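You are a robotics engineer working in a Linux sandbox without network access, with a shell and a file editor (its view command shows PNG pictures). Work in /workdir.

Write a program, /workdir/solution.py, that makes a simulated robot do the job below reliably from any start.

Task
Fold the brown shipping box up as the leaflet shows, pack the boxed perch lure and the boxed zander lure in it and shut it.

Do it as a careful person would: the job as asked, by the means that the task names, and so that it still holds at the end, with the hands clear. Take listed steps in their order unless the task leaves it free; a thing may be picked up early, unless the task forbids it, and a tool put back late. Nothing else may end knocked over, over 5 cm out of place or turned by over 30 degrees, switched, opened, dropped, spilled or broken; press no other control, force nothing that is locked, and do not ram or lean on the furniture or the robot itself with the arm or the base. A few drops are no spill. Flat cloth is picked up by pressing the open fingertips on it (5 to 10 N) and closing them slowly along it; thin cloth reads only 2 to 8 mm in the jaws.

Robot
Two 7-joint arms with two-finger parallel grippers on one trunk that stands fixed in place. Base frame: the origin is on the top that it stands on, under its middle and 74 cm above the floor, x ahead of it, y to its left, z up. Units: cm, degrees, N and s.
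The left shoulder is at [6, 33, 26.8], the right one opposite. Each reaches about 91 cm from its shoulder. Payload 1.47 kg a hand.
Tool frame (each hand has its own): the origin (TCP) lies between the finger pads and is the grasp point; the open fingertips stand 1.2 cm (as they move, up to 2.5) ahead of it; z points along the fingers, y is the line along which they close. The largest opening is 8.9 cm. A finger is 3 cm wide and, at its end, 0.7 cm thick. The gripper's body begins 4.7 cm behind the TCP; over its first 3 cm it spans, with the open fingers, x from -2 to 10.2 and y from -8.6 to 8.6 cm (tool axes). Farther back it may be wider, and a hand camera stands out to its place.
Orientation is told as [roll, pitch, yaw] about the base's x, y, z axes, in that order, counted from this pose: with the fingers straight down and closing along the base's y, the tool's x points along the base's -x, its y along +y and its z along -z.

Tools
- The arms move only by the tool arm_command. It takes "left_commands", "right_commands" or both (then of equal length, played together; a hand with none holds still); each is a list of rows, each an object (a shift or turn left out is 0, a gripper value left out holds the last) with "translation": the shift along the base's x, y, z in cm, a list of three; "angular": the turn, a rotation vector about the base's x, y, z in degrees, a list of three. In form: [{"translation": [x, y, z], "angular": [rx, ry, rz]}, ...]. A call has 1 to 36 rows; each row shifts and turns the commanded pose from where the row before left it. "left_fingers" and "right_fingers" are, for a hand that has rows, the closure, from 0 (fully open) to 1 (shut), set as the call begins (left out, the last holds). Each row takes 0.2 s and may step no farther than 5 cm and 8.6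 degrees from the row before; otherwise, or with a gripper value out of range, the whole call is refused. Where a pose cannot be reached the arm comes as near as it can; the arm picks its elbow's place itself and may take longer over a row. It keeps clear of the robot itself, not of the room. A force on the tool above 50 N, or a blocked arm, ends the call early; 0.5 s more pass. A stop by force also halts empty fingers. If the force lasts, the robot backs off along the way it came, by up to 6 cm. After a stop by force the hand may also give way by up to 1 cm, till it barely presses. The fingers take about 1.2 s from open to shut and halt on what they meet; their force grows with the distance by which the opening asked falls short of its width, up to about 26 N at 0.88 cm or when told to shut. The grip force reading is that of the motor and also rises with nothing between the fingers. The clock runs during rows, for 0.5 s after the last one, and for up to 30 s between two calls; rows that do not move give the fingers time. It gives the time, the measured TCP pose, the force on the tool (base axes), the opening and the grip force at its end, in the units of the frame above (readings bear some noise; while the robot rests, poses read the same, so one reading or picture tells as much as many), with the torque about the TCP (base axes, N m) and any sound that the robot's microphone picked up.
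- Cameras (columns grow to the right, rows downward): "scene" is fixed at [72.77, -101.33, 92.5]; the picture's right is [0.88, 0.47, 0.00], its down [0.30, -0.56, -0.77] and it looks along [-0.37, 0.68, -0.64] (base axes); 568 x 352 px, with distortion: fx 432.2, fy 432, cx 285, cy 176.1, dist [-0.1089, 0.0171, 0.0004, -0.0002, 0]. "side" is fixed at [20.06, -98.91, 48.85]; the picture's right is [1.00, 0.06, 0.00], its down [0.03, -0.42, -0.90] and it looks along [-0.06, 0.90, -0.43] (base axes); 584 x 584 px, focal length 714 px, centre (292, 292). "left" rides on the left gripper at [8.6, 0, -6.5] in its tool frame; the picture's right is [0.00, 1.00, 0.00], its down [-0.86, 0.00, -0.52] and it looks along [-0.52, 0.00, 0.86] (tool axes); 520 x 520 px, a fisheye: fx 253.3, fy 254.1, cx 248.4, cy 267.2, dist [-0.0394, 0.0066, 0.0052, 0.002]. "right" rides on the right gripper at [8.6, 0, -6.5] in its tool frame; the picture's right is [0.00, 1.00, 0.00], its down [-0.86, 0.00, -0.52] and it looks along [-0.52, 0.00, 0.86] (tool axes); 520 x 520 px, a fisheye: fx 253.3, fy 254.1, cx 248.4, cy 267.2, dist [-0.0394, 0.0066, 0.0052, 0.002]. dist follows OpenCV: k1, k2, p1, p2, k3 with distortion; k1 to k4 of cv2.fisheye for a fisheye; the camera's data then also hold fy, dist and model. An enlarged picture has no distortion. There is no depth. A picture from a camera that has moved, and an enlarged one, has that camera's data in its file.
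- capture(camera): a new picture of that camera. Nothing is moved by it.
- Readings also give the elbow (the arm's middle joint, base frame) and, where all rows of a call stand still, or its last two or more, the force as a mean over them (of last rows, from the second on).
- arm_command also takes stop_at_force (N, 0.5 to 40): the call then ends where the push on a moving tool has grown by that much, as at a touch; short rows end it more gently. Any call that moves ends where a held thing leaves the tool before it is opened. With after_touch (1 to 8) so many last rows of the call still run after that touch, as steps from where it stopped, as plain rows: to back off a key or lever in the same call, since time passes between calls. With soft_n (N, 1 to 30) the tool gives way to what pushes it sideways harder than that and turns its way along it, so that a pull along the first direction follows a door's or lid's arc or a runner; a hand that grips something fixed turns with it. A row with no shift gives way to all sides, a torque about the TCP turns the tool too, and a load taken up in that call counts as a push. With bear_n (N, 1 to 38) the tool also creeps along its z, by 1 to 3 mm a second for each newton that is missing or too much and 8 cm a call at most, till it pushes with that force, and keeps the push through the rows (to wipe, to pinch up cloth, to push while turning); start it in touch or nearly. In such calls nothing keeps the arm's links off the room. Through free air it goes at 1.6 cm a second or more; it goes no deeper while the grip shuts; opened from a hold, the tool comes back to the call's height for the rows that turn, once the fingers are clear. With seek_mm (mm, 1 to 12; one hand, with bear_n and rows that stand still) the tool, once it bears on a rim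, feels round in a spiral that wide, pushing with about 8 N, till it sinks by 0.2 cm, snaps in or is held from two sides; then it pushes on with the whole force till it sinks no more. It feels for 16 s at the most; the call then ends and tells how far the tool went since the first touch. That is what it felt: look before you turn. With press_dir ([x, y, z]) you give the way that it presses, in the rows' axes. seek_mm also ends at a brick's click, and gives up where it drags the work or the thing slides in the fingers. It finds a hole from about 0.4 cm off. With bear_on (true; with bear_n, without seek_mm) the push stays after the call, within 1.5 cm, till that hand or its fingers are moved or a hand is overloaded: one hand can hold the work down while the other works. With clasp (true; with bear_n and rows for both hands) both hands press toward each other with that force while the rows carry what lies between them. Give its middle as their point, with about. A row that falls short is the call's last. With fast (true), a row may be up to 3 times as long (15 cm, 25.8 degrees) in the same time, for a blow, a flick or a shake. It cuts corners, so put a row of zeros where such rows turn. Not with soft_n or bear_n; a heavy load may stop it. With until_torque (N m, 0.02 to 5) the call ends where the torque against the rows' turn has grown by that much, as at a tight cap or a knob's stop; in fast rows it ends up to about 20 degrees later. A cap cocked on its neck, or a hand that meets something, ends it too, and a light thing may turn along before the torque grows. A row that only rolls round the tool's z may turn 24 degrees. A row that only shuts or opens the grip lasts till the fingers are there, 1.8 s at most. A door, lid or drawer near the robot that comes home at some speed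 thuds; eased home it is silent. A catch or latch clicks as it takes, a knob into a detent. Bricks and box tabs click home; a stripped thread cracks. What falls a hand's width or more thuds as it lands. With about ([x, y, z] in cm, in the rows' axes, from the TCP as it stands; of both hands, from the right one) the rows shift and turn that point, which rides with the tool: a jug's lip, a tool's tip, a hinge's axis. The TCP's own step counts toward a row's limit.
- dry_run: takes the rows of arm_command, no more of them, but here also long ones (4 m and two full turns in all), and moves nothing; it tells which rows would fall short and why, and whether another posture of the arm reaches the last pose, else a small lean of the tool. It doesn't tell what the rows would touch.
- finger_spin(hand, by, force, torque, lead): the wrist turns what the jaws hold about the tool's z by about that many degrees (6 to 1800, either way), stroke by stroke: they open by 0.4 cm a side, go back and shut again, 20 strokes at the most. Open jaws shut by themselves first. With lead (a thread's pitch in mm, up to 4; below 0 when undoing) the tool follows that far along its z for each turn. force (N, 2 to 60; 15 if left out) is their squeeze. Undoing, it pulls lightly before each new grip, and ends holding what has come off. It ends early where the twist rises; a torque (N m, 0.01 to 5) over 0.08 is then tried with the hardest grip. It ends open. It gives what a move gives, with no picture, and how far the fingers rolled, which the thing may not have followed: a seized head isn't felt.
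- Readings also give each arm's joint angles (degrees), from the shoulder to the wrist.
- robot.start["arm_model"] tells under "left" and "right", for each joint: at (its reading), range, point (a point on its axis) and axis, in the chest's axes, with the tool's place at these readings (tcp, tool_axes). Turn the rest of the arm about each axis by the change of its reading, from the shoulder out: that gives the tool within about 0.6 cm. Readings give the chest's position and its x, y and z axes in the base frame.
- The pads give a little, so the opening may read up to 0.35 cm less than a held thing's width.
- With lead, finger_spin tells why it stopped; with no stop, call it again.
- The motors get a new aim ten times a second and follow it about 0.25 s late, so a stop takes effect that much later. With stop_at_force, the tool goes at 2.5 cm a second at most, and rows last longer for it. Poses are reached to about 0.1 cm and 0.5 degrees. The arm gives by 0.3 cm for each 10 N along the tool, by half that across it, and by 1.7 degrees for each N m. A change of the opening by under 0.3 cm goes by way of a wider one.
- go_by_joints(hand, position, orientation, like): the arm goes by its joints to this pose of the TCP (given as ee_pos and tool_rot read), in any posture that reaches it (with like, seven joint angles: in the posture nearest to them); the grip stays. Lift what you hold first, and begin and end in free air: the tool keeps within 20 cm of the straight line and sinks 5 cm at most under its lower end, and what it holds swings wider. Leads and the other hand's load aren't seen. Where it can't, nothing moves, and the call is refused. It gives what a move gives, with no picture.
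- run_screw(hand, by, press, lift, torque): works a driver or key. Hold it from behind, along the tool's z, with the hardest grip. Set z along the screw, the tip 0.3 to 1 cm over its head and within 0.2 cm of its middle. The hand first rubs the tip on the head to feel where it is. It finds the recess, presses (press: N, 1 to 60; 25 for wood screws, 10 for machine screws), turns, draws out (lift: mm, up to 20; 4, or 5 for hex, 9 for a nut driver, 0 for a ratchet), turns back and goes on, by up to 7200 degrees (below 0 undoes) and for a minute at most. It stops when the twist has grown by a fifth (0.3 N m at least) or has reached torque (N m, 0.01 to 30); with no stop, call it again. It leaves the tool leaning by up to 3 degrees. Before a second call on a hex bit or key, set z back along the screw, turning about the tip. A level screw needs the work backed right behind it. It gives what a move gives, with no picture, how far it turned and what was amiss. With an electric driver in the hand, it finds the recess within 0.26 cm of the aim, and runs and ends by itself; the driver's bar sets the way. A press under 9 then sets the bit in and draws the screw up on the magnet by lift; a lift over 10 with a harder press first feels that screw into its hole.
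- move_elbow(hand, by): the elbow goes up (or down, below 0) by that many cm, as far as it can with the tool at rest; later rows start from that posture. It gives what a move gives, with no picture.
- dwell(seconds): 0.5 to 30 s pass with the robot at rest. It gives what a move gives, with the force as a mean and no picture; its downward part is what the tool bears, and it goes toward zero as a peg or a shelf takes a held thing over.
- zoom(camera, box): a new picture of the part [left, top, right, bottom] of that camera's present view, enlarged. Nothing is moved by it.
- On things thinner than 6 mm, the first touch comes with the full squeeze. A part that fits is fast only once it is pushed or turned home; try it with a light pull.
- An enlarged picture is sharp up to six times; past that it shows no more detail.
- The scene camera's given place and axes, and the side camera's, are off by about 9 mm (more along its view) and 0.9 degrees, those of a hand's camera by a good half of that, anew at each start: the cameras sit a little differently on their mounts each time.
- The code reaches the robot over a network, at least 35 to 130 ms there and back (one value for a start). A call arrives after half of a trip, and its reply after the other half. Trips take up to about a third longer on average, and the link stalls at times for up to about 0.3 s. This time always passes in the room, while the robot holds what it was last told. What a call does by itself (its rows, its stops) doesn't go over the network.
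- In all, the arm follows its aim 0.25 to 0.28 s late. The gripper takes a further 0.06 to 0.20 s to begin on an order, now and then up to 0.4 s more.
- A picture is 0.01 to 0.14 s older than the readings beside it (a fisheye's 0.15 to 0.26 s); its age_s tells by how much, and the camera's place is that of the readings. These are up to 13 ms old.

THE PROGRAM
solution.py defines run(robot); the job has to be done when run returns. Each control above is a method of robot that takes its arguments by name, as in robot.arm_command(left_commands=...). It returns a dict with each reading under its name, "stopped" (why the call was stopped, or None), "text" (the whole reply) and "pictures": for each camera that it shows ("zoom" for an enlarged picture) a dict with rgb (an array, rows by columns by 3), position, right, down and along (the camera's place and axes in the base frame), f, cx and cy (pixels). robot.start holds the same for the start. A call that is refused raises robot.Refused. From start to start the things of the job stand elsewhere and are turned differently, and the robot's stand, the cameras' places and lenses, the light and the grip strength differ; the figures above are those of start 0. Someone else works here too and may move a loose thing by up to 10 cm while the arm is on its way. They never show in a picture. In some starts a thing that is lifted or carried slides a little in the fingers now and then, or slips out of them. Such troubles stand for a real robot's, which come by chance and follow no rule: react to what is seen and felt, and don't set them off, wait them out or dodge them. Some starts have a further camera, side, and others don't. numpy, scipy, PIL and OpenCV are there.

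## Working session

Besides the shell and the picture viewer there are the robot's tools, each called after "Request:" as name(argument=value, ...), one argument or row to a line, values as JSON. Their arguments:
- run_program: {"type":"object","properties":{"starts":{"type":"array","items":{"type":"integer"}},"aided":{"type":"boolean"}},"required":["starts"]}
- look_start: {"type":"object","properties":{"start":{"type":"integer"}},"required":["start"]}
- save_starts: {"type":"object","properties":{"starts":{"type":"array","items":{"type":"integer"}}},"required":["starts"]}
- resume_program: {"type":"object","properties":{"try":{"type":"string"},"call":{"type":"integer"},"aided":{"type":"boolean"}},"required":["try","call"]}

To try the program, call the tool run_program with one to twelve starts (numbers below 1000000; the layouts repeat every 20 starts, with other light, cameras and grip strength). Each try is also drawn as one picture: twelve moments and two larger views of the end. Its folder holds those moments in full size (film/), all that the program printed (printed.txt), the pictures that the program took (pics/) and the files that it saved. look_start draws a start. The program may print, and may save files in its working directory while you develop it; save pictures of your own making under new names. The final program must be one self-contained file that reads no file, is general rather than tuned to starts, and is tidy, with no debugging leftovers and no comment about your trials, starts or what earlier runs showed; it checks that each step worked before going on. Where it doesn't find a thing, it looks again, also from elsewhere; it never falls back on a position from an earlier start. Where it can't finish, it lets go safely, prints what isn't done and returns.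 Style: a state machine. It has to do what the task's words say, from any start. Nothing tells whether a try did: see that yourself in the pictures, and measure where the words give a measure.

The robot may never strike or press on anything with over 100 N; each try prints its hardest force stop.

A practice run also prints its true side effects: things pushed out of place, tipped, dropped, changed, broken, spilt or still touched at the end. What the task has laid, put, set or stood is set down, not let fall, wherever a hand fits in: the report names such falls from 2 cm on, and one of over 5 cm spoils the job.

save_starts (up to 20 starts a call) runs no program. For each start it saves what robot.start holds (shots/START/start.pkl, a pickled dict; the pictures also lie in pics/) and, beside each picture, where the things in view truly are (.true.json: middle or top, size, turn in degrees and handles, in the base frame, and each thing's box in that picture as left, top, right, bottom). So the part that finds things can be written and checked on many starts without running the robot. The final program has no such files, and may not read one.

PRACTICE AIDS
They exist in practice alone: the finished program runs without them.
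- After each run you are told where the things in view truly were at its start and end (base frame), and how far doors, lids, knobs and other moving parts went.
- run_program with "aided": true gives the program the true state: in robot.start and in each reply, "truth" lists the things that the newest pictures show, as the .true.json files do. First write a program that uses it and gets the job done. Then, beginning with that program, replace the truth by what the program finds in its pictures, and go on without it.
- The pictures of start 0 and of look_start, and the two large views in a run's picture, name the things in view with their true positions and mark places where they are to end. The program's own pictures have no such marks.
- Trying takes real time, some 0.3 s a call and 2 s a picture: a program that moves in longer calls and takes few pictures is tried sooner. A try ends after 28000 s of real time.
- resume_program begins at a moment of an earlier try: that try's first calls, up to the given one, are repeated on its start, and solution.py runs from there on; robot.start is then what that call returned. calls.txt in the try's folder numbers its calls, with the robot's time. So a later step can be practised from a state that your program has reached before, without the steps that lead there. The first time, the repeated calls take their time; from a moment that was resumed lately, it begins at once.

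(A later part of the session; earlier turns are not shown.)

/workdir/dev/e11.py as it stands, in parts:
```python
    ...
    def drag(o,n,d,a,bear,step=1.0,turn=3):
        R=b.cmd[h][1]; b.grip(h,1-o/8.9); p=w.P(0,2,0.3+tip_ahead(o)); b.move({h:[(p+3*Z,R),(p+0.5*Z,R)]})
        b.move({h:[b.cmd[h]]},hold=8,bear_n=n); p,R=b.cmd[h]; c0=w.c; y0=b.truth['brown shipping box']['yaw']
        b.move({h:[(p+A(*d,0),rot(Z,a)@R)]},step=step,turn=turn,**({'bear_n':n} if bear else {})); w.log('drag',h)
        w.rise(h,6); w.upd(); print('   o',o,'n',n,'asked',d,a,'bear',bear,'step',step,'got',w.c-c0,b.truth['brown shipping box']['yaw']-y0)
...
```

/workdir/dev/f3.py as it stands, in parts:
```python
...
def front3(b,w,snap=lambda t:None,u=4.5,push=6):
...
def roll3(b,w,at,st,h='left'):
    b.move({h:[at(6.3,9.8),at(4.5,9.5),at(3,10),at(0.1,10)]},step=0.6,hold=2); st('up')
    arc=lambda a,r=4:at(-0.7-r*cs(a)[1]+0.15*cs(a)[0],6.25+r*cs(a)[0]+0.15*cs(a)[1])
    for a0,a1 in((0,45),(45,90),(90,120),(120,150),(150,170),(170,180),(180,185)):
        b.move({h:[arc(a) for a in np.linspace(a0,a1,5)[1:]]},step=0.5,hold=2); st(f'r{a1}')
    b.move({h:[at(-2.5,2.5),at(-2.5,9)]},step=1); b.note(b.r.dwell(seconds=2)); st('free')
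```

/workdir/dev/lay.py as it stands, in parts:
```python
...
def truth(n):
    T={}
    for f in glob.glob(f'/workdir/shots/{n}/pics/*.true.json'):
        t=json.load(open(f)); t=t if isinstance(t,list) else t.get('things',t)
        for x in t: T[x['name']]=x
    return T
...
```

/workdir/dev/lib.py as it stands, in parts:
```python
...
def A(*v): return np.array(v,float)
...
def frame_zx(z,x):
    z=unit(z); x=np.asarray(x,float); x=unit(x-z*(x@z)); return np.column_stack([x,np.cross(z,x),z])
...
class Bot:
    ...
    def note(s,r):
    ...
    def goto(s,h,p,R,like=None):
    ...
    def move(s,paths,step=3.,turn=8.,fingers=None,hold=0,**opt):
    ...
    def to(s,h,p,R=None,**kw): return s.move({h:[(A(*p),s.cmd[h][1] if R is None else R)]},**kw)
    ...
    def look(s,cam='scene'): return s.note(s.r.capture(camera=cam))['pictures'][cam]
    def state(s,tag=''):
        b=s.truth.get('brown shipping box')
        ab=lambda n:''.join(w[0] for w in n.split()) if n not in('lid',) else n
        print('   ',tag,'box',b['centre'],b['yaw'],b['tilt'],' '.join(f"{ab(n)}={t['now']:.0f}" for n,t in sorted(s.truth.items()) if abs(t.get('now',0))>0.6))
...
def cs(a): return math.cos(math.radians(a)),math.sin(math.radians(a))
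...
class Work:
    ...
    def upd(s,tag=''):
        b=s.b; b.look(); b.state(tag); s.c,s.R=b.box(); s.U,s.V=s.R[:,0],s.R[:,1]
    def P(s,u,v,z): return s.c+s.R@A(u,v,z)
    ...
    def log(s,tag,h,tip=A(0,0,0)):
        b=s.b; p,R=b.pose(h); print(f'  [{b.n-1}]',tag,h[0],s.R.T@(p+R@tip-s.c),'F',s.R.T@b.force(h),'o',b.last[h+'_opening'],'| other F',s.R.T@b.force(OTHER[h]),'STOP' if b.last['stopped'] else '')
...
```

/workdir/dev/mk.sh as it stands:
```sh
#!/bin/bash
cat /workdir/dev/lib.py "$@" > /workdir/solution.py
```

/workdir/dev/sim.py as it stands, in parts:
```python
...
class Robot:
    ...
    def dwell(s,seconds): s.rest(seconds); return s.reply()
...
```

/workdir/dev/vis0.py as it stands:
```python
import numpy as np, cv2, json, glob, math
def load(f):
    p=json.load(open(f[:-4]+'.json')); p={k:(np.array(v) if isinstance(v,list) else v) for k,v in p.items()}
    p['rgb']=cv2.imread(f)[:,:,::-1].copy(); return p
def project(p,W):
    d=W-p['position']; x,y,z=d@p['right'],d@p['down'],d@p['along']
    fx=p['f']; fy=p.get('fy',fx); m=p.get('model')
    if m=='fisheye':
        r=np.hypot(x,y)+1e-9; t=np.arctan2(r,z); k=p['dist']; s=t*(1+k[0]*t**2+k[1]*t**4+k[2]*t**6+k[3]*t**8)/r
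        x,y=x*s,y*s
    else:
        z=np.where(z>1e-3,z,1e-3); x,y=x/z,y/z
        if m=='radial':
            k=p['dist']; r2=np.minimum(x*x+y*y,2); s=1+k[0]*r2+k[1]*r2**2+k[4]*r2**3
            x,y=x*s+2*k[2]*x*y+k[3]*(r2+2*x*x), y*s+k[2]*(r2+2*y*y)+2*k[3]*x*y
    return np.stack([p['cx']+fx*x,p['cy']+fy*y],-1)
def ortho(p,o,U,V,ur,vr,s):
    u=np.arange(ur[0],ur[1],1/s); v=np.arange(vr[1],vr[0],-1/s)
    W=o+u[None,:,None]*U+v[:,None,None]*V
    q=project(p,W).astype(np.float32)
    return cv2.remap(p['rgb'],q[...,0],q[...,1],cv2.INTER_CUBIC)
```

Request:
resume_program(
  try="018_start15",
  call=88,
  aided=true,
)

```text
start 15: the program ran to its end; ended at 218 s after 33 calls; force stops 6, the hardest at 60 N; side effects: lure box inner is still touched; picture: runs/021_start15/film.png
truly, at the start (base frame, cm): brown shipping box middle [33.1, 11.2, 0.2], turned 95.0 degrees; boxed perch lure middle [35.6, 51.5, 1.9], turned 107.0 degrees; brown shipping box inside top [33.0, 11.2, 0.3], turned 95.0 degrees; boxed zander lure middle [27.4, 48.9, 1.9], turned 107.0 degrees; brown shipping box left front ear middle [43.4, -0.4, 0.2], turned to -0.0 degrees (shut 90.0, open 0.0); order board middle [28.2, 49.1, 0.6], turned 107.0 degrees; brown shipping box wall top middle [46.2, 12.3, 0.2], turned to -0.0 degrees (shut 90.0, open 0.0); brown shipping box front wall middle [42.8, 12.0, 0.2], turned to -0.0 degrees (shut 90.0, open 0.0); brown shipping box inner wall middle [49.5, 12.6, 0.2], turned to -0.0 degrees (shut 90.0, open 0.0); brown shipping box left side middle [34.2, -1.2, 0.2], turned to -0.0 degrees (shut 90.0, open 0.0); brown shipping box right front ear middle [41.3, 24.4, 0.2], turned to -0.0 degrees (shut 90.0, open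 0.0); boxed roach lure middle [19.2, 46.3, 1.9], turned 107.0 degrees; brown shipping box right side middle [32.1, 23.6, 0.2], turned to -0.0 degrees (shut 90.0, open 0.0); brown shipping box left back ear middle [25.0, -2.0, 0.2], turned to 0.0 degrees (shut 90.0, open 0.0); brown shipping box back wall middle [23.4, 10.3, 0.2], turned to -0.0 degrees (shut 90.0, open 0.0); brown shipping box right back ear middle [22.8, 22.8, 0.2], turned to 0.0 degrees (shut 90.0, open 0.0)
truly, at the end (base frame, cm): brown shipping box middle [34.4, 12.0, 0.2], turned 93.0 degrees; boxed perch lure middle [35.6, 51.5, 1.9], turned 107.0 degrees; brown shipping box inside top [34.2, 12.0, 0.3], turned 93.0 degrees; boxed zander lure middle [27.4, 48.9, 1.9], turned 107.0 degrees; brown shipping box inner wall middle [40.0, 12.3, 6.2], turned to 33.8 degrees (shut 90.0, open 0.0); brown shipping box wall top middle [43.2, 12.5, 5.9], turned to 78.2 degrees (shut 90.0, open 0.0); brown shipping box left back ear middle [28.1, 5.3, 3.2], turned to 85.8 degrees (shut 90.0, open 0.0); brown shipping box front wall middle [42.3, 12.4, 3.0], turned to 66.0 degrees (shut 90.0, open 0.0); brown shipping box back wall middle [24.7, 11.6, 0.2], turned to -0.2 degrees (shut 90.0, open 0.0); brown shipping box right front ear middle [40.5, 18.8, 3.2], turned to 88.3 degrees (shut 90.0, open 0.0); brown shipping box left side middle [34.8, 2.7, 3.2], turned to 90.2 degrees (shut 90.0, open 0.0); brown shipping box left front ear middle [41.1, 5.9, 3.2], turned to 88.3 degrees (shut 90.0, open 0.0); brown shipping box right side middle [33.9, 21.4, 3.2], turned to 90.1 degrees (shut 90.0, open 0.0); brown shipping box right back ear middle [24.9, 22.3, 3.2], turned to -26.8 degrees (shut 90.0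, open 0.0); brown shipping box lid middle [15.5, 11.2, 0.2], turned to 0.0 degrees (shut 90.0, open 0.0); brown shipping box left lid wing middle [15.7, 0.0, 0.2], turned to 0.0 degrees (shut 90.0, open 0.0)
truly, parts that move: brown shipping box left front ear turns from 90 (shut) to 0 (open) degrees: -0 at the start, -0 to 107.6 on the way, 88.3 at the end; brown shipping box wall top turns from 90 (shut) to 0 (open) degrees: -0 at the start, -0 to 84.1 on the way, 78.2 at the end; brown shipping box front wall turns from 90 (shut) to 0 (open) degrees: -0 at the start, -0 to 92.2 on the way, 66 at the end; brown shipping box inner wall turns from 90 (shut) to 0 (open) degrees: -0 at the start, -0 to 33.8 on the way, 33.8 at the end; brown shipping box left side turns from 90 (shut) to 0 (open) degrees: -0 at the start, -0 to 90.2 on the way, 90.2 at the end; brown shipping box right front ear turns from 90 (shut) to 0 (open) degrees: -0 at the start, -0 to 108.8 on the way, 88.3 at the end; brown shipping box right side turns from 90 (shut) to 0 (open) degrees: -0 at the start, -0 to 90.1 on the way, 90.1 at the end; brown shipping box left back ear turns from 90 (shut) to 0 (open) degrees: 0 at the start, 0 to 86.1 on the way, 85.8 at the end
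69  3.34 23.7 ] o 0.0 | other F [0.33 0.48 0.1 ] 
  [7] down l [  0.96 -20.21  -0.21] F [-0.05 -0.7   0.4 ] o 0.01 | other F [-5.44  1.08 21.9 ] 
  [8] edge l [  1.01 -19.37  -0.23] F [-0.67 -2.36 -0.1 ] o 0.01 | other F [-4.57  2.02 20.6 ] 
  [9] edge l [  1.01 -19.38  -0.22] F [ 0.55 -5.05 -0.2 ] o 0.01 | other F [-5.63  2.7  20.1 ] 
  [10] edge l [  1.06 -19.34  -0.15] F [-0.28 -6.9  -1.3 ] o 0.01 | other F [-4.64  2.43 20.3 ] 
  [11] a22 l [  1.09 -18.27   4.6 ] F [ 1.77 -3.33  0.6 ] o 0.01 | other F [-4.21  2.8  21.3 ] 
     box [33.7, 12.2, 0.2] 94.0 0 fw=14 iw=9 lbe=86 lfe=86 ls=83 rbe=-27 rfe=87 rs=84 wt=10
  [13] a56 l [  1.06 -13.69  10.22] F [ 1.08 -1.78 -0.3 ] o 0.01 | other F [-4.58  1.92 19.6 ] 
     box [33.7, 12.2, 0.2] 94.0 0 fw=47 iw=9 lbe=86 lfe=86 ls=83 rbe=-27 rfe=87 rs=84 wt=10
  [15] up l [ 0.93 -6.74  9.94] F [-0.3  -1.48  0.4 ] o 0.01 | other F [-5.55  2.39 23.3 ] 
     box [33.7, 12.2, 0.1] 94.0 0 fw=87 iw=5 lbe=86 lfe=89 ls=83 rbe=-27 rfe=89 rs=84 wt=6
  [17] r45 l [ 1.08 -3.43  9.21] F [ 0.61 -4.15  1.4 ] o 0.01 | other F [-4.58  1.92 22.6 ] 
     box [33.7, 12.2, 0.1] 94.0 0 fw=92 iw=13 lbe=86 lfe=108 ls=83 rbe=-27 rfe=109 rs=83 wt=34
  [19] r90 l [ 1.05 -2.15  6.75] F [ 3.16 -0.72  7.3 ] o 0.01 | other F [-4.82  2.74 22.3 ] 
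     box [33.7, 12.2, 0.1] 94.0 0 fw=92 iw=30 lbe=86 lfe=106 ls=83 rbe=-27 rfe=107 rs=84 wt=58
  [21] r120 l [ 0.98 -3.44  6.4 ] F [-0.01 -0.1   3.5 ] o 0.01 | other F [-1.08  0.38  3.6 ] STOP
     box [33.7, 12.2, 0.2] 94.0 0 fw=79 iw=22 lbe=86 lfe=89 ls=89 rbe=-27 rfe=89 rs=89 wt=81
  [23] r150 l [ 0.93 -3.67  6.3 ] F [-0.46 -0.87  4.  ] o 0.01 | other F [-0.04  0.81  1.6 ] STOP
     box [33.7, 12.2, 0.2] 94.0 0 fw=76 iw=22 lbe=86 lfe=89 ls=90 rbe=-27 rfe=89 rs=90 wt=84
  [25] r170 l [ 0.87 -4.08  6.29] F [0.86 0.84 2.9 ] o 0.01 | other F [-0.23 -0.39  0.5 ] STOP
     box [33.8, 12.2, 0.2] 93.0 0 fw=73 iw=25 lbe=86 lfe=89 ls=90 rbe=-27 rfe=89 rs=90 wt=84
  [27] r180 l [ 0.72 -4.68  6.33] F [2.09 1.16 4.1 ] o 0.01 | other F [ 1.02  0.23 -0.4 ] STOP
     box [34.1, 12.1, 0.2] 93.0 0 fw=70 iw=28 lbe=86 lfe=88 ls=90 rbe=-27 rfe=88 rs=90 wt=82
  [29] r185 l [ 0.62 -5.3   6.4 ] F [1.01 3.04 6.  ] o 0.01 | other F [ 0.11  0.09 -0.1 ] STOP
     box [34.4, 12.1, 0.2] 93.0 0 fw=67 iw=32 lbe=86 lfe=88 ls=90 rbe=-27 rfe=88 rs=90 wt=80
  [32] free l [ 0.62 -5.37  6.39] F [0.31 2.99 6.5 ] o 0.01 | other F [-0.48  0.23 -0.5 ] 
     box [34.4, 12.0, 0.2] 93.0 0 fw=66 iw=34 lbe=86 lfe=88 ls=90 rbe=-27 rfe=88 rs=90 wt=78
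```

```bash
cd /workdir && python3 - <<'E'
s=open('/workdir/dev/f3.py').read()
s=s.replace("b.move({h:[arc(a) for a in np.linspace(a0,a1,5)[1:]]},step=0.5,hold=2); st(f'r{a1}')","r=b.move({h:[arc(a) for a in np.linspace(a0,a1,5)[1:]]},step=0.5,hold=2,stop_at_force=20); st(f'r{a1}')\n        if r['stopped']: break")
s=s.replace("((0,45),(45,90),(90,120)","((0,45),(45,70),(70,90),(90,105),(105,120)")
s+='''
def nudge(w,h,sg):
    b=w.b; O=sg*w.U; R=frame_zx(-Z,O); tip=A(0,0,2.42)-1.55*R.T@O
    at=lambda r,z:(w.P(sg*(9.4+r),0,z)-R@tip,R)
    b.goto(h,*at(2.5,10)); b.move({h:[at(2.5,4),at(-0.3,4)]},step=1,fingers={h:1},hold=6); w.log('nudge',h,tip); b.look(); b.state()
    b.move({h:[at(2,4),at(2,12)]},step=1.5)
'''
open('/workdir/dev/f3.py','w').write(s)
E
cat > dev/e12.py <<'E'
def run(robot):
    b=Bot(robot); w=Work(b)
    b.to('left',w.P(14,-10,22))
    nudge(w,'right',-1); b.to('right',w.P(-18,0,22)); nudge(w,'left',1); b.to('left',w.P(14,-10,22)); w.upd()
    at,st=front3(b,w,u=1.0); roll3(b,w,at,st)
E
dev/mk.sh dev/f1.py dev/f2.py dev/f3.py dev/e12.py
```

```text
(no output)
```

Request:
resume_program(
  try="018_start15",
  call=88,
  aided=true,
)

```text
start 15: the program ran to its end; ended at 233 s after 42 calls; force stops 1, the hardest at 50 N; side effects: lure box is still touched; lure box inner is still touched; picture: runs/022_start15/film.png
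truly, at the start (base frame, cm): brown shipping box middle [33.1, 11.2, 0.2], turned 95.0 degrees; boxed perch lure middle [35.6, 51.5, 1.9], turned 107.0 degrees; brown shipping box inside top [33.0, 11.2, 0.3], turned 95.0 degrees; boxed zander lure middle [27.4, 48.9, 1.9], turned 107.0 degrees; brown shipping box left front ear middle [43.4, -0.4, 0.2], turned to -0.0 degrees (shut 90.0, open 0.0); order board middle [28.2, 49.1, 0.6], turned 107.0 degrees; brown shipping box wall top middle [46.2, 12.3, 0.2], turned to -0.0 degrees (shut 90.0, open 0.0); brown shipping box front wall middle [42.8, 12.0, 0.2], turned to -0.0 degrees (shut 90.0, open 0.0); brown shipping box inner wall middle [49.5, 12.6, 0.2], turned to -0.0 degrees (shut 90.0, open 0.0); brown shipping box left side middle [34.2, -1.2, 0.2], turned to -0.0 degrees (shut 90.0, open 0.0); brown shipping box right front ear middle [41.3, 24.4, 0.2], turned to -0.0 degrees (shut 90.0, open 0.0); boxed roach lure middle [19.2, 46.3, 1.9], turned 107.0 degrees; brown shipping box right side middle [32.1, 23.6, 0.2], turned to -0.0 degrees (shut 90.0, open 0.0); brown shipping box left back ear middle [25.0, -2.0, 0.2], turned to 0.0 degrees (shut 90.0, open 0.0); brown shipping box back wall middle [23.4, 10.3, 0.2], turned to -0.0 degrees (shut 90.0, open 0.0); brown shipping box right back ear middle [22.8, 22.8, 0.2], turned to 0.0 degrees (shut 90.0, open 0.0)
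truly, at the end (base frame, cm): brown shipping box middle [35.0, 12.0, 0.2], turned 92.0 degrees; boxed perch lure middle [35.6, 51.5, 1.9], turned 107.0 degrees; brown shipping box inside top [34.8, 12.0, 0.3], turned 92.0 degrees; boxed zander lure middle [27.4, 48.9, 1.9], turned 107.0 degrees; brown shipping box inner wall middle [39.4, 12.1, 3.7], turned to 53.1 degrees (shut 90.0, open 0.0); brown shipping box wall top middle [41.4, 12.2, 6.2], turned to 94.4 degrees (shut 90.0, open 0.0); brown shipping box left back ear middle [28.5, 5.3, 3.2], turned to 83.3 degrees (shut 90.0, open 0.0); brown shipping box front wall middle [41.7, 12.2, 3.2], turned to 88.7 degrees (shut 90.0, open 0.0); brown shipping box back wall middle [25.2, 11.7, 0.2], turned to 0.0 degrees (shut 90.0, open 0.0); brown shipping box right front ear middle [41.1, 18.7, 3.2], turned to 89.5 degrees (shut 90.0, open 0.0); brown shipping box left front ear middle [41.5, 5.8, 3.2], turned to 89.5 degrees (shut 90.0, open 0.0); brown shipping box left side middle [35.3, 2.6, 3.2], turned to 90.0 degrees (shut 90.0, open 0.0); brown shipping box right side middle [34.6, 21.4, 3.2], turned to 90.0 degrees (shut 90.0, open 0.0); brown shipping box right back ear middle [25.6, 22.4, 3.2], turned to -26.8 degrees (shut 90.0, open 0.0); brown shipping box lid middle [16.0, 11.3, 0.2], turned to -0.0 degrees (shut 90.0, open 0.0); brown shipping box left lid wing middle [16.1, 0.1, 0.2], turned to 0.0 degrees (shut 90.0, open 0.0)
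truly, parts that move: brown shipping box left front ear turns from 90 (shut) to 0 (open) degrees: -0 at the start, -0 to 90.2 on the way, 89.5 at the end; brown shipping box wall top turns from 90 (shut) to 0 (open) degrees: -0 at the start, -0 to 97.9 on the way, 94.4 at the end; brown shipping box front wall turns from 90 (shut) to 0 (open) degrees: -0 at the start, -0 to 90.4 on the way, 88.7 at the end; brown shipping box inner wall turns from 90 (shut) to 0 (open) degrees: -0 at the start, -0 to 59.3 on the way, 53.1 at the end; brown shipping box left side turns from 90 (shut) to 0 (open) degrees: -0 at the start, -0 to 90 on the way, 90 at the end; brown shipping box right front ear turns from 90 (shut) to 0 (open) degrees: -0 at the start, -0 to 90.1 on the way, 89.5 at the end; brown shipping box right side turns from 90 (shut) to 0 (open) degrees: -0 at the start, -0 to 90 on the way, 90 at the end; brown shipping box left back ear turns from 90 (shut) to 0 (open) degrees: 0 at the start, 0 to 86 on the way, 83.3 at the end
fe=87 rs=84
  [9] nudge l [ 9.13 -0.1   3.99] F [ 0.31  0.18 -0.3 ] o 0.01 | other F [0.42 0.27 0.4 ] 
     box [33.6, 11.5, 0.2] 94.0 0 lbe=86 lfe=86 ls=89 rbe=-27 rfe=87 rs=90
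     box [33.6, 11.5, 0.2] 94.0 0 lbe=86 lfe=86 ls=89 rbe=-27 rfe=87 rs=89
  [16] hold r [-1.62  3.32  0.56] F [-7.32  4.22 22.7 ] o 0.01 | other F [ 0.46 -0.53 -0.4 ] 
  [19] down l [  1.02 -20.21  -0.3 ] F [ 0.42  0.27 -0.2 ] o 0.01 | other F [-3.97  1.98 21.2 ] 
  [20] edge l [  1.09 -19.46  -0.26] F [ 1.16 -2.09 -0.1 ] o 0.01 | other F [-4.64  1.03 20.4 ] 
  [21] edge l [  1.11 -19.45  -0.19] F [ 1.56 -6.32 -0.8 ] o 0.01 | other F [-5.32  1.27 20.8 ] 
  [22] a22 l [  1.04 -18.31   4.73] F [ 1.65 -3.62  0.5 ] o 0.01 | other F [-4.24  2.5  20.3 ] 
     box [33.7, 11.8, 0.2] 94.0 0 fw=15 iw=8 lbe=86 lfe=86 ls=89 rbe=-27 rfe=87 rs=89 wt=9
  [24] a56 l [  1.05 -13.58  10.32] F [-0.18 -1.19 -0.2 ] o 0.01 | other F [-5.25  2.27 23.1 ] 
     box [33.7, 11.8, 0.1] 94.0 0 fw=48 iw=9 lbe=86 lfe=86 ls=89 rbe=-27 rfe=87 rs=89 wt=10
  [26] up l [ 1.05 -6.74 10.03] F [-0.99 -1.23 -0.2 ] o 0.01 | other F [-5.35  2.38 21.1 ] 
     box [33.7, 11.8, 0.1] 94.0 0 fw=87 iw=5 lbe=86 lfe=89 ls=88 rbe=-27 rfe=89 rs=88 wt=6
  [28] r45 l [ 1.07 -3.32  9.3 ] F [ 0.51 -4.15  1.7 ] o 0.01 | other F [-4.99  3.16 22.1 ] 
     box [33.7, 11.8, 0.1] 94.0 0 fw=90 iw=13 lbe=86 lfe=90 ls=88 rbe=-27 rfe=90 rs=88 wt=38
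  [30] r70 l [ 1.03 -2.44  8.04] F [-0.45 -2.17  3.  ] o 0.01 | other F [-4.81  2.94 21.9 ] 
     box [33.7, 11.8, 0.1] 94.0 0 fw=90 iw=13 lbe=86 lfe=90 ls=88 rbe=-27 rfe=90 rs=88 wt=58
  [32] r90 l [ 1.07 -2.04  6.58] F [-1.19 -1.22  3.7 ] o 0.01 | other F [-3.96  2.08 22.6 ] 
     box [33.7, 11.8, 0.1] 94.0 0 fw=90 iw=12 lbe=86 lfe=90 ls=89 rbe=-27 rfe=90 rs=89 wt=77
  [34] r105 l [ 1.06 -2.08  5.9 ] F [ 2.45  3.54 11.4 ] o 0.01 | other F [-4.58  1.92 22.3 ] 
     box [33.7, 11.8, 0.1] 94.0 0 fw=90 iw=11 lbe=86 lfe=90 ls=90 rbe=-27 rfe=90 rs=90 wt=98
  [36] r120 l [ 0.95 -2.16  4.64] F [-1.06  4.89  7.9 ] o 0.01 | other F [-4.31  2.81 22.2 ] 
     box [33.7, 11.8, 0.1] 94.0 0 fw=90 iw=54 lbe=86 lfe=90 ls=90 rbe=-27 rfe=90 rs=90 wt=98
  [38] r150 l [ 1.   -2.41  3.86] F [-0.41  4.14  2.4 ] o 0.01 | other F [-1.49 -2.7  20.2 ] STOP
     box [34.2, 11.9, 0.1] 93.0 0 fw=89 iw=59 lbe=86 lfe=90 ls=90 rbe=-27 rfe=90 rs=90 wt=96
  [41] free l [ 1.01 -2.58  3.67] F [0.49 2.67 2.4 ] o 0.01 | other F [0.31 0.08 1.2 ] 
     box [35.0, 12.0, 0.2] 92.0 0 fw=89 iw=53 lbe=83 lfe=90 ls=90 rbe=-27 rfe=90 rs=90 wt=94
```

```bash
cd /workdir && cut -c1-170 runs/022_start15/printed.txt | head -30
```

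```text
     box [33.7, 11.9, 0.2] 94.0 0 lbe=86 lfe=86 ls=83 rbe=-27 rfe=87 rs=84
  [4] nudge r [-9.12  0.01  4.03] F [ 0.36 -0.63 -0.6 ] o 0.01 | other F [-0.27  0.42  0.1 ] 
     box [33.6, 12.4, 0.2] 95.0 0 lbe=86 lfe=86 ls=89 rbe=-27 rfe=87 rs=84
  [9] nudge l [ 9.13 -0.1   3.99] F [ 0.31  0.18 -0.3 ] o 0.01 | other F [0.42 0.27 0.4 ] 
     box [33.6, 11.5, 0.2] 94.0 0 lbe=86 lfe=86 ls=89 rbe=-27 rfe=87 rs=90
     box [33.6, 11.5, 0.2] 94.0 0 lbe=86 lfe=86 ls=89 rbe=-27 rfe=87 rs=89
  [16] hold r [-1.62  3.32  0.56] F [-7.32  4.22 22.7 ] o 0.01 | other F [ 0.46 -0.53 -0.4 ] 
  [19] down l [  1.02 -20.21  -0.3 ] F [ 0.42  0.27 -0.2 ] o 0.01 | other F [-3.97  1.98 21.2 ] 
  [20] edge l [  1.09 -19.46  -0.26] F [ 1.16 -2.09 -0.1 ] o 0.01 | other F [-4.64  1.03 20.4 ] 
  [21] edge l [  1.11 -19.45  -0.19] F [ 1.56 -6.32 -0.8 ] o 0.01 | other F [-5.32  1.27 20.8 ] 
  [22] a22 l [  1.04 -18.31   4.73] F [ 1.65 -3.62  0.5 ] o 0.01 | other F [-4.24  2.5  20.3 ] 
     box [33.7, 11.8, 0.2] 94.0 0 fw=15 iw=8 lbe=86 lfe=86 ls=89 rbe=-27 rfe=87 rs=89 wt=9
  [24] a56 l [  1.05 -13.58  10.32] F [-0.18 -1.19 -0.2 ] o 0.01 | other F [-5.25  2.27 23.1 ] 
     box [33.7, 11.8, 0.1] 94.0 0 fw=48 iw=9 lbe=86 lfe=86 ls=89 rbe=-27 rfe=87 rs=89 wt=10
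  [26] up l [ 1.05 -6.74 10.03] F [-0.99 -1.23 -0.2 ] o 0.01 | other F [-5.35  2.38 21.1 ] 
     box [33.7, 11.8, 0.1] 94.0 0 fw=87 iw=5 lbe=86 lfe=89 ls=88 rbe=-27 rfe=89 rs=88 wt=6
  [28] r45 l [ 1.07 -3.32  9.3 ] F [ 0.51 -4.15  1.7 ] o 0.01 | other F [-4.99  3.16 22.1 ] 
     box [33.7, 11.8, 0.1] 94.0 0 fw=90 iw=13 lbe=86 lfe=90 ls=88 rbe=-27 rfe=90 rs=88 wt=38
  [30] r70 l [ 1.03 -2.44  8.04] F [-0.45 -2.17  3.  ] o 0.01 | other F [-4.81  2.94 21.9 ] 
     box [33.7, 11.8, 0.1] 94.0 0 fw=90 iw=13 lbe=86 lfe=90 ls=88 rbe=-27 rfe=90 rs=88 wt=58
  [32] r90 l [ 1.07 -2.04  6.58] F [-1.19 -1.22  3.7 ] o 0.01 | other F [-3.96  2.08 22.6 ] 
     box [33.7, 11.8, 0.1] 94.0 0 fw=90 iw=12 lbe=86 lfe=90 ls=89 rbe=-27 rfe=90 rs=89 wt=77
  [34] r105 l [ 1.06 -2.08  5.9 ] F [ 2.45  3.54 11.4 ] o 0.01 | other F [-4.58  1.92 22.3 ] 
     box [33.7, 11.8, 0.1] 94.0 0 fw=90 iw=11 lbe=86 lfe=90 ls=90 rbe=-27 rfe=90 rs=90 wt=98
  [36] r120 l [ 0.95 -2.16  4.64] F [-1.06  4.89  7.9 ] o 0.01 | other F [-4.31  2.81 22.2 ] 
     box [33.7, 11.8, 0.1] 94.0 0 fw=90 iw=54 lbe=86 lfe=90 ls=90 rbe=-27 rfe=90 rs=90 wt=98
  [38] r150 l [ 1.   -2.41  3.86] F [-0.41  4.14  2.4 ] o 0.01 | other F [-1.49 -2.7  20.2 ] STOP
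     box [34.2, 11.9, 0.1] 93.0 0 fw=89 iw=59 lbe=86 lfe=90 ls=90 rbe=-27 rfe=90 rs=90 wt=96
  [41] free l [ 1.01 -2.58  3.67] F [0.49 2.67 2.4 ] o 0.01 | other F [0.31 0.08 1.2 ] 
     box [35.0, 12.0, 0.2] 92.0 0 fw=89 iw=53 lbe=83 lfe=90 ls=90 rbe=-27 rfe=90 rs=90 wt=94
```

```bash
cd /workdir
grep -n "" runs/022_start15/calls.txt | sed -n '118,130p'; cat > dev/e13.py <<'E'
def run(robot):
    b=Bot(robot); w=Work(b); h='left'; g='right'
    O=-w.V; H=w.P(1,-6.65,0); R=frame_zx(-Z,O); tip=A(0,0,2.42)-1.55*R.T@O
    at=lambda r,z:(H+O*r+Z*z-R@tip,R)
    def st(t): w.log(t,h,tip); b.look(); b.state()
    arc=lambda a,r=4:at(-0.7-r*cs(a)[1]+0.15*cs(a)[0],6.25+r*cs(a)[0]+0.15*cs(a)[1])
    b.move({h:[arc(130,4.5),arc(140,5.2),arc(150,5.6)]},step=0.4,hold=2,stop_at_force=15); st('r150')
    b.note(b.r.dwell(seconds=4)); st('dw')
    for r,z in((-3.2,1.1),(-2.8,1.1),(-2.4,1.3),(-2.0,1.6),(-1.6,1.9),(-1.2,2.2),(-0.8,2.4),(-0.5,2.4)):
        q=b.move({h:[at(r,z)]},step=0.15,hold=2,stop_at_force=22); st(f'p{r}')
        if q['stopped']: break
    b.move({h:[at(-5,2.5),at(-5,9)]},step=1); b.note(b.r.dwell(seconds=2)); st('free')
E
dev/mk.sh dev/e13.py
```

```text
118:118 221.6 s arm_command
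119:119 221.7 s capture
120:120 223.5 s arm_command
121:121 223.6 s capture
122:122 225.4 s arm_command
123:123 225.5 s capture
124:124 227.3 s arm_command
125:125 227.4 s capture
126:126 229.4 s arm_command
127:127 229.5 s capture
128:128 230.6 s arm_command
129:129 233.2 s dwell
130:130 233.3 s capture
```

Request:
resume_program(
  try="022_start15",
  call=125,
  aided=true,
)

```text
start 15: the program ran to its end; ended at 242 s after 10 calls; force stops 0; side effects: lure box is still touched; picture: runs/023_start15/film.png
truly, at the start (base frame, cm): brown shipping box middle [33.1, 11.2, 0.2], turned 95.0 degrees; boxed perch lure middle [35.6, 51.5, 1.9], turned 107.0 degrees; brown shipping box inside top [33.0, 11.2, 0.3], turned 95.0 degrees; boxed zander lure middle [27.4, 48.9, 1.9], turned 107.0 degrees; brown shipping box left front ear middle [43.4, -0.4, 0.2], turned to -0.0 degrees (shut 90.0, open 0.0); order board middle [28.2, 49.1, 0.6], turned 107.0 degrees; brown shipping box wall top middle [46.2, 12.3, 0.2], turned to -0.0 degrees (shut 90.0, open 0.0); brown shipping box front wall middle [42.8, 12.0, 0.2], turned to -0.0 degrees (shut 90.0, open 0.0); brown shipping box inner wall middle [49.5, 12.6, 0.2], turned to -0.0 degrees (shut 90.0, open 0.0); brown shipping box left side middle [34.2, -1.2, 0.2], turned to -0.0 degrees (shut 90.0, open 0.0); brown shipping box right front ear middle [41.3, 24.4, 0.2], turned to -0.0 degrees (shut 90.0, open 0.0); boxed roach lure middle [19.2, 46.3, 1.9], turned 107.0 degrees; brown shipping box right side middle [32.1, 23.6, 0.2], turned to -0.0 degrees (shut 90.0, open 0.0); brown shipping box left back ear middle [25.0, -2.0, 0.2], turned to 0.0 degrees (shut 90.0, open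 0.0); brown shipping box back wall middle [23.4, 10.3, 0.2], turned to -0.0 degrees (shut 90.0, open 0.0); brown shipping box right back ear middle [22.8, 22.8, 0.2], turned to 0.0 degrees (shut 90.0, open 0.0)
truly, at the end (base frame, cm): brown shipping box middle [34.2, 12.0, 0.1], turned 93.0 degrees; boxed perch lure middle [35.6, 51.5, 1.9], turned 107.0 degrees; brown shipping box inside top [34.0, 12.0, 0.3], turned 93.0 degrees; boxed zander lure middle [27.4, 48.9, 1.9], turned 107.0 degrees; brown shipping box left back ear middle [27.9, 5.1, 3.3], turned to 85.9 degrees (shut 90.0, open 0.0); brown shipping box inner wall middle [42.1, 12.3, 7.4], turned to 34.4 degrees (shut 90.0, open 0.0); brown shipping box back wall middle [24.4, 11.5, 0.2], turned to 0.1 degrees (shut 90.0, open 0.0); brown shipping box left side middle [34.6, 2.5, 3.2], turned to 88.7 degrees (shut 90.0, open 0.0); brown shipping box wall top middle [44.5, 12.4, 5.2], turned to 56.7 degrees (shut 90.0, open 0.0); brown shipping box right front ear middle [40.3, 18.8, 3.3], turned to 87.4 degrees (shut 90.0, open 0.0); brown shipping box front wall middle [42.7, 12.4, 2.5], turned to 51.0 degrees (shut 90.0, open 0.0); brown shipping box left front ear middle [41.0, 5.7, 3.3], turned to 86.2 degrees (shut 90.0, open 0.0); brown shipping box right side middle [33.7, 21.4, 3.2], turned to 88.7 degrees (shut 90.0, open 0.0); brown shipping box right back ear middle [24.7, 22.3, 3.2], turned to -26.8 degrees (shut 90.0, open 0.0); brown shipping box lid middle [15.3, 11.1, 0.2], turned to -0.1 degrees (shut 90.0, open 0.0); brown shipping box left lid wing middle [15.5, -0.1, 0.2], turned to 0.0 degrees (shut 90.0, open 0.0)
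truly, parts that move: brown shipping box left front ear turns from 90 (shut) to 0 (open) degrees: -0 at the start, -0 to 90.1 on the way, 86.2 at the end; brown shipping box wall top turns from 90 (shut) to 0 (open) degrees: -0 at the start, -0 to 97.8 on the way, 56.7 at the end; brown shipping box front wall turns from 90 (shut) to 0 (open) degrees: -0 at the start, -0 to 90.4 on the way, 51 at the end; brown shipping box inner wall turns from 90 (shut) to 0 (open) degrees: -0 at the start, -0 to 63.3 on the way, 34.4 at the end; brown shipping box left side turns from 90 (shut) to 0 (open) degrees: -0 at the start, -0 to 90 on the way, 88.7 at the end; brown shipping box right front ear turns from 90 (shut) to 0 (open) degrees: -0 at the start, -0 to 90.1 on the way, 87.4 at the end; brown shipping box right side turns from 90 (shut) to 0 (open) degrees: -0 at the start, -0 to 90 on the way, 88.7 at the end; brown shipping box left back ear turns from 90 (shut) to 0 (open) degrees: 0 at the start, 0 to 86 on the way, 85.9 at the end
     box [33.7, 11.8, 0.1] 94.0 0 fw=90 iw=54 lbe=86 lfe=90 ls=90 rbe=-27 rfe=90 rs=90 wt=98
  [2] r150 l [ 1.04 -1.8   3.22] F [0.52 3.17 1.  ] o 0.01 | other F [-1.79 -1.18 20.8 ] STOP
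     box [34.0, 11.9, 0.1] 93.0 0 fw=89 iw=60 lbe=86 lfe=90 ls=90 rbe=-27 rfe=90 rs=90 wt=96
  [4] dw l [ 1.04 -1.81  3.22] F [1.2  2.82 1.4 ] o 0.01 | other F [-1.51 -1.5  20.4 ] 
     box [34.0, 11.9, 0.1] 93.0 0 fw=89 iw=60 lbe=86 lfe=90 ls=90 rbe=-27 rfe=90 rs=90 wt=97
  [6] p-3.2 l [ 0.99 -2.03  2.78] F [0.59 2.77 1.8 ] o 0.01 | other F [-2.85 -3.51 21.5 ] STOP
     box [34.2, 12.0, 0.1] 93.0 0 fw=89 iw=63 lbe=86 lfe=90 ls=90 rbe=-27 rfe=90 rs=90 wt=97
  [9] free l [ 0.9  -1.81  9.25] F [0.9  0.04 0.3 ] o 0.01 | other F [-2.6  -2.73 21.4 ] 
     box [34.2, 12.0, 0.1] 93.0 0 fw=51 iw=34 lbe=86 lfe=86 ls=89 rbe=-27 rfe=87 rs=89 wt=57
```

```bash
cd /workdir && cat > dev/e13.py <<'E'
def run(robot):
    b=Bot(robot); w=Work(b); h='left'; g='right'
    O=-w.V; H=w.P(1,-6.65,0); R=frame_zx(-Z,O); tip=A(0,0,2.42)+1.55*R.T@O
    at=lambda r,z:(H+O*r+Z*z-R@tip,R)
    def st(t): w.log(t,h,tip); b.look(); b.state()
    arc=lambda a,r=4:at(-0.7-r*cs(a)[1]+0.15*cs(a)[0],6.25+r*cs(a)[0]+0.15*cs(a)[1])
    b.move({h:[arc(90,3),arc(105,3.5),arc(120,4.2)]},step=0.4,hold=2,stop_at_force=20); st('r120')
    b.move({h:[arc(135,4.8),arc(150,5.3)]},step=0.4,hold=2,stop_at_force=20); st('r150')
    b.note(b.r.dwell(seconds=2)); st('dw')
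    for r,z in((-2.8,1.3),(-2.4,1.4),(-2.0,1.6),(-1.6,1.9),(-1.2,2.2),(-0.8,2.4),(-0.5,2.4)):
        q=b.move({h:[at(r,z)]},step=0.15,hold=2,stop_at_force=25); st(f'p{r}')
        if q['stopped']: break
    b.move({h:[at(-4,2.5),at(-4,9)]},step=1); b.note(b.r.dwell(seconds=2)); st('free')
E
dev/mk.sh dev/e13.py
```

```text
(no output)
```

Request:
resume_program(
  try="022_start15",
  call=119,
  aided=true,
)

```text
start 15: the program ran to its end; ended at 250 s after 24 calls; force stops 0; side effects: lure box is still touched; picture: runs/024_start15/film.png
truly, at the start (base frame, cm): brown shipping box middle [33.1, 11.2, 0.2], turned 95.0 degrees; boxed perch lure middle [35.6, 51.5, 1.9], turned 107.0 degrees; brown shipping box inside top [33.0, 11.2, 0.3], turned 95.0 degrees; boxed zander lure middle [27.4, 48.9, 1.9], turned 107.0 degrees; brown shipping box left front ear middle [43.4, -0.4, 0.2], turned to -0.0 degrees (shut 90.0, open 0.0); order board middle [28.2, 49.1, 0.6], turned 107.0 degrees; brown shipping box wall top middle [46.2, 12.3, 0.2], turned to -0.0 degrees (shut 90.0, open 0.0); brown shipping box front wall middle [42.8, 12.0, 0.2], turned to -0.0 degrees (shut 90.0, open 0.0); brown shipping box inner wall middle [49.5, 12.6, 0.2], turned to -0.0 degrees (shut 90.0, open 0.0); brown shipping box left side middle [34.2, -1.2, 0.2], turned to -0.0 degrees (shut 90.0, open 0.0); brown shipping box right front ear middle [41.3, 24.4, 0.2], turned to -0.0 degrees (shut 90.0, open 0.0); boxed roach lure middle [19.2, 46.3, 1.9], turned 107.0 degrees; brown shipping box right side middle [32.1, 23.6, 0.2], turned to -0.0 degrees (shut 90.0, open 0.0); brown shipping box left back ear middle [25.0, -2.0, 0.2], turned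 to 0.0 degrees (shut 90.0, open 0.0); brown shipping box back wall middle [23.4, 10.3, 0.2], turned to -0.0 degrees (shut 90.0, open 0.0); brown shipping box right back ear middle [22.8, 22.8, 0.2], turned to 0.0 degrees (shut 90.0, open 0.0)
truly, at the end (base frame, cm): brown shipping box middle [33.9, 12.0, 0.1], turned 92.0 degrees; boxed perch lure middle [35.6, 51.5, 1.9], turned 107.0 degrees; brown shipping box inside top [33.7, 12.0, 0.3], turned 92.0 degrees; boxed zander lure middle [27.4, 48.9, 1.9], turned 107.0 degrees; brown shipping box left back ear middle [27.6, 5.3, 3.3], turned to 85.8 degrees (shut 90.0, open 0.0); brown shipping box back wall middle [24.2, 11.7, 0.2], turned to 0.3 degrees (shut 90.0, open 0.0); brown shipping box inner wall middle [41.6, 12.3, 7.3], turned to 37.0 degrees (shut 90.0, open 0.0); brown shipping box left side middle [34.2, 2.6, 3.2], turned to 88.7 degrees (shut 90.0, open 0.0); brown shipping box right front ear middle [40.1, 18.8, 3.3], turned to 87.4 degrees (shut 90.0, open 0.0); brown shipping box wall top middle [44.2, 12.4, 5.3], turned to 57.3 degrees (shut 90.0, open 0.0); brown shipping box left front ear middle [40.6, 5.7, 3.3], turned to 86.3 degrees (shut 90.0, open 0.0); brown shipping box right side middle [33.6, 21.5, 3.2], turned to 88.7 degrees (shut 90.0, open 0.0); brown shipping box front wall middle [42.5, 12.3, 2.6], turned to 51.4 degrees (shut 90.0, open 0.0); brown shipping box right back ear middle [24.6, 22.5, 3.2], turned to -26.8 degrees (shut 90.0, open 0.0); brown shipping box lid middle [15.0, 11.4, 0.2], turned to -0.3 degrees (shut 90.0, open 0.0); brown shipping box left lid wing middle [15.0, 0.2, 0.2], turned to 0.0 degrees (shut 90.0, open 0.0)
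truly, parts that move: brown shipping box left front ear turns from 90 (shut) to 0 (open) degrees: -0 at the start, -0 to 90.2 on the way, 86.3 at the end; brown shipping box wall top turns from 90 (shut) to 0 (open) degrees: -0 at the start, -0 to 98 on the way, 57.3 at the end; brown shipping box front wall turns from 90 (shut) to 0 (open) degrees: -0 at the start, -0 to 90.4 on the way, 51.4 at the end; brown shipping box inner wall turns from 90 (shut) to 0 (open) degrees: -0 at the start, -0 to 65.6 on the way, 37 at the end; brown shipping box left side turns from 90 (shut) to 0 (open) degrees: -0 at the start, -0 to 90 on the way, 88.7 at the end; brown shipping box right front ear turns from 90 (shut) to 0 (open) degrees: -0 at the start, -0 to 90.1 on the way, 87.4 at the end; brown shipping box right side turns from 90 (shut) to 0 (open) degrees: -0 at the start, -0 to 90 on the way, 88.7 at the end; brown shipping box left back ear turns from 90 (shut) to 0 (open) degrees: 0 at the start, 0 to 86 on the way, 85.8 at the end
     box [33.7, 11.8, 0.1] 94.0 0 fw=90 iw=13 lbe=86 lfe=90 ls=88 rbe=-27 rfe=90 rs=88 wt=58
  [2] r120 l [ 0.79 -2.74  5.03] F [  3.54 -11.07  14.3 ] o 0.01 | other F [-6.07  4.94 20.9 ] 
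     box [33.7, 11.8, 0.1] 94.0 0 fw=90 iw=14 lbe=86 lfe=90 ls=90 rbe=-27 rfe=90 rs=90 wt=97
  [4] r150 l [ 0.89 -3.23  1.93] F [ 2.47 -4.78  9.2 ] o 0.01 | other F [-6.28  4.75 21.9 ] 
     box [33.7, 11.8, 0.1] 94.0 0 fw=90 iw=50 lbe=86 lfe=90 ls=90 rbe=-27 rfe=90 rs=90 wt=98
  [6] dw l [ 0.9  -3.21  1.89] F [ 1.35 -5.01  7.3 ] o 0.01 | other F [-6.26  5.15 21.5 ] 
     box [33.7, 11.9, 0.1] 94.0 0 fw=90 iw=50 lbe=86 lfe=90 ls=90 rbe=-27 rfe=90 rs=90 wt=98
  [8] p-2.8 l [ 1.   -3.56  1.25] F [ 0.1  -2.81  4.3 ] o 0.01 | other F [-5.12  4.17 22.2 ] 
     box [33.7, 11.9, 0.1] 94.0 0 fw=90 iw=57 lbe=86 lfe=90 ls=90 rbe=-27 rfe=90 rs=90 wt=98
  [10] p-2.4 l [ 1.04 -3.85  1.14] F [-1.5   2.91  0.4 ] o 0.01 | other F [-4.53  2.62 21.6 ] 
     box [33.7, 11.9, 0.1] 94.0 0 fw=90 iw=60 lbe=86 lfe=90 ls=90 rbe=-27 rfe=90 rs=90 wt=98
  [12] p-2.0 l [ 1.11 -4.11  1.21] F [-0.43  2.44  0.6 ] o 0.01 | other F [-4.32  1.3  21.1 ] 
     box [33.7, 11.9, 0.1] 94.0 0 fw=90 iw=62 lbe=86 lfe=90 ls=90 rbe=-27 rfe=90 rs=90 wt=97
  [14] p-1.6 l [ 1.11 -4.42  1.5 ] F [-1.13  5.29  0.3 ] o 0.01 | other F [-3.5   3.05 21.3 ] 
     box [33.8, 11.9, 0.2] 94.0 0 fw=89 iw=65 lbe=86 lfe=90 ls=90 rbe=-27 rfe=90 rs=90 wt=96
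  [16] p-1.2 l [ 1.14 -4.65  1.72] F [-0.35  7.84  0.1 ] o 0.01 | other F [-4.15  0.89 22.5 ] 
     box [33.9, 11.9, 0.1] 93.0 0 fw=89 iw=65 lbe=86 lfe=90 ls=90 rbe=-27 rfe=90 rs=90 wt=96
  [18] p-0.8 l [ 1.17 -4.9   1.82] F [-0.18  8.93  0.  ] o 0.01 | other F [-2.78 -2.51 21.5 ] 
     box [34.1, 12.0, 0.2] 93.0 0 fw=89 iw=65 lbe=86 lfe=90 ls=90 rbe=-27 rfe=90 rs=90 wt=96
  [20] p-0.5 l [ 1.17 -5.11  1.96] F [-0.83 12.49  2.1 ] o 0.01 | other F [-0.8  -2.85 20.6 ] 
     box [34.3, 12.0, 0.1] 92.0 0 fw=89 iw=66 lbe=86 lfe=90 ls=90 rbe=-27 rfe=90 rs=90 wt=96
  [23] free l [ 1.09 -2.4   8.79] F [ 0.04 -0.9  -0.2 ] o 0.01 | other F [ 0.72  1.75 21.5 ] 
     box [33.9, 12.0, 0.1] 92.0 0 fw=51 iw=37 lbe=86 lfe=86 ls=89 rbe=-27 rfe=87 rs=89 wt=57
```

```bash
cd /workdir && cat > tmp/dim.py <<'E'
import sys; sys.path.insert(0,'/workdir/dev')
from lay import *
from collections import defaultdict
D=defaultdict(list)
for n in range(20):
    T=truth(n); b=T['brown shipping box']; c=np.array(b['centre'][:2])
    P=[(k,np.array(t['centre'][:2])-c) for k,t in T.items() if k.endswith(('lid flap','lid','inner wall'))]
    a=math.radians(b['yaw']); R=np.array([[math.cos(a),math.sin(a)],[-math.sin(a),math.cos(a)]])
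    for k,t in T.items():
        if 'pivot' in t:
            D[k].append(np.r_[R@(np.array(t['pivot'][:2])-c),R@(np.array(t['centre'][:2])-np.array(t['pivot'][:2])),R@(np.array(t['handles'][0][:2])-np.array(t['pivot'][:2])) if 'handles' in t else [0,0]])
np.set_printoptions(precision=2,suppress=True)
for k,v in sorted(D.items()): print(k[19:].ljust(18),len(v),np.mean(v,0))
E
python3 tmp/dim.py
cat > dev/e14.py <<'E'
def run(robot):
    b=Bot(robot); w=Work(b); h='left'; g='right'
    O=-w.V; H=w.P(1,-6.65,0); R=frame_zx(-Z,O); tip=A(0,0,2.42)+1.55*R.T@O
    at=lambda r,z:(H+O*r+Z*z-R@tip,R)
    def st(t): w.log(t,h,tip); b.look(); b.state()
    b.move({g:[b.cmd[g]]},hold=6,bear_n=34,bear_on=True,press_dir=[0,0,-1])
    b.move({h:[at(-3.4,1.1),at(-3.4,0.45)]},step=0.3,hold=2); st('low')
    for r,z in((-2.6,.45),(-2.2,.45),(-1.8,.5),(-1.4,.6),(-1.0,0.7),(-0.8,1.3),(-0.6,2)):
        q=b.move({h:[at(r,z)]},step=0.2,hold=2); st(f'p{r}')
        if q['stopped']: break
    for cam in('scene','side'):
        p=b.look(cam)
    b.move({h:[at(-4,2.5),at(-4,9)]},step=1); b.note(b.r.dwell(seconds=2)); st('free')
E
dev/mk.sh dev/e14.py
```

```text
back wall          11 [ 0.    6.65 -0.    3.09  0.    0.  ]
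front wall         16 [-0.01 -6.64  0.01 -3.09  0.    0.  ]
inner wall         18 [ -0.02 -13.43   0.02  -3.01   0.02  -5.23]
left back ear      12 [-12.54   6.29   0.07   2.95   1.26   5.21]
left front ear     17 [-12.53  -6.32   0.07  -2.94   1.26  -5.2 ]
left lid wing      4 [-8.99 18.88 -2.2   0.32 -4.49  1.88]
left side          15 [-9.41  0.01 -3.07 -0.01  0.    0.  ]
lid                3 [ 0.07 12.75  0.07  6.16  0.    0.  ]
lid flap           1 [ 0.14 25.06  0.02  2.56  0.07  4.49]
right back ear     9 [12.51  6.33 -0.06  2.93 -0.46  5.19]
right front ear    16 [12.52 -6.31 -0.08 -2.95 -0.5  -5.21]
right lid wing     4 [ 8.97 18.94  2.2   0.32  4.5   1.84]
right side         13 [ 9.41  0.    3.06 -0.    0.    0.  ]
wall top           18 [ -0.   -12.75   0.01  -0.36   0.     0.  ]
```

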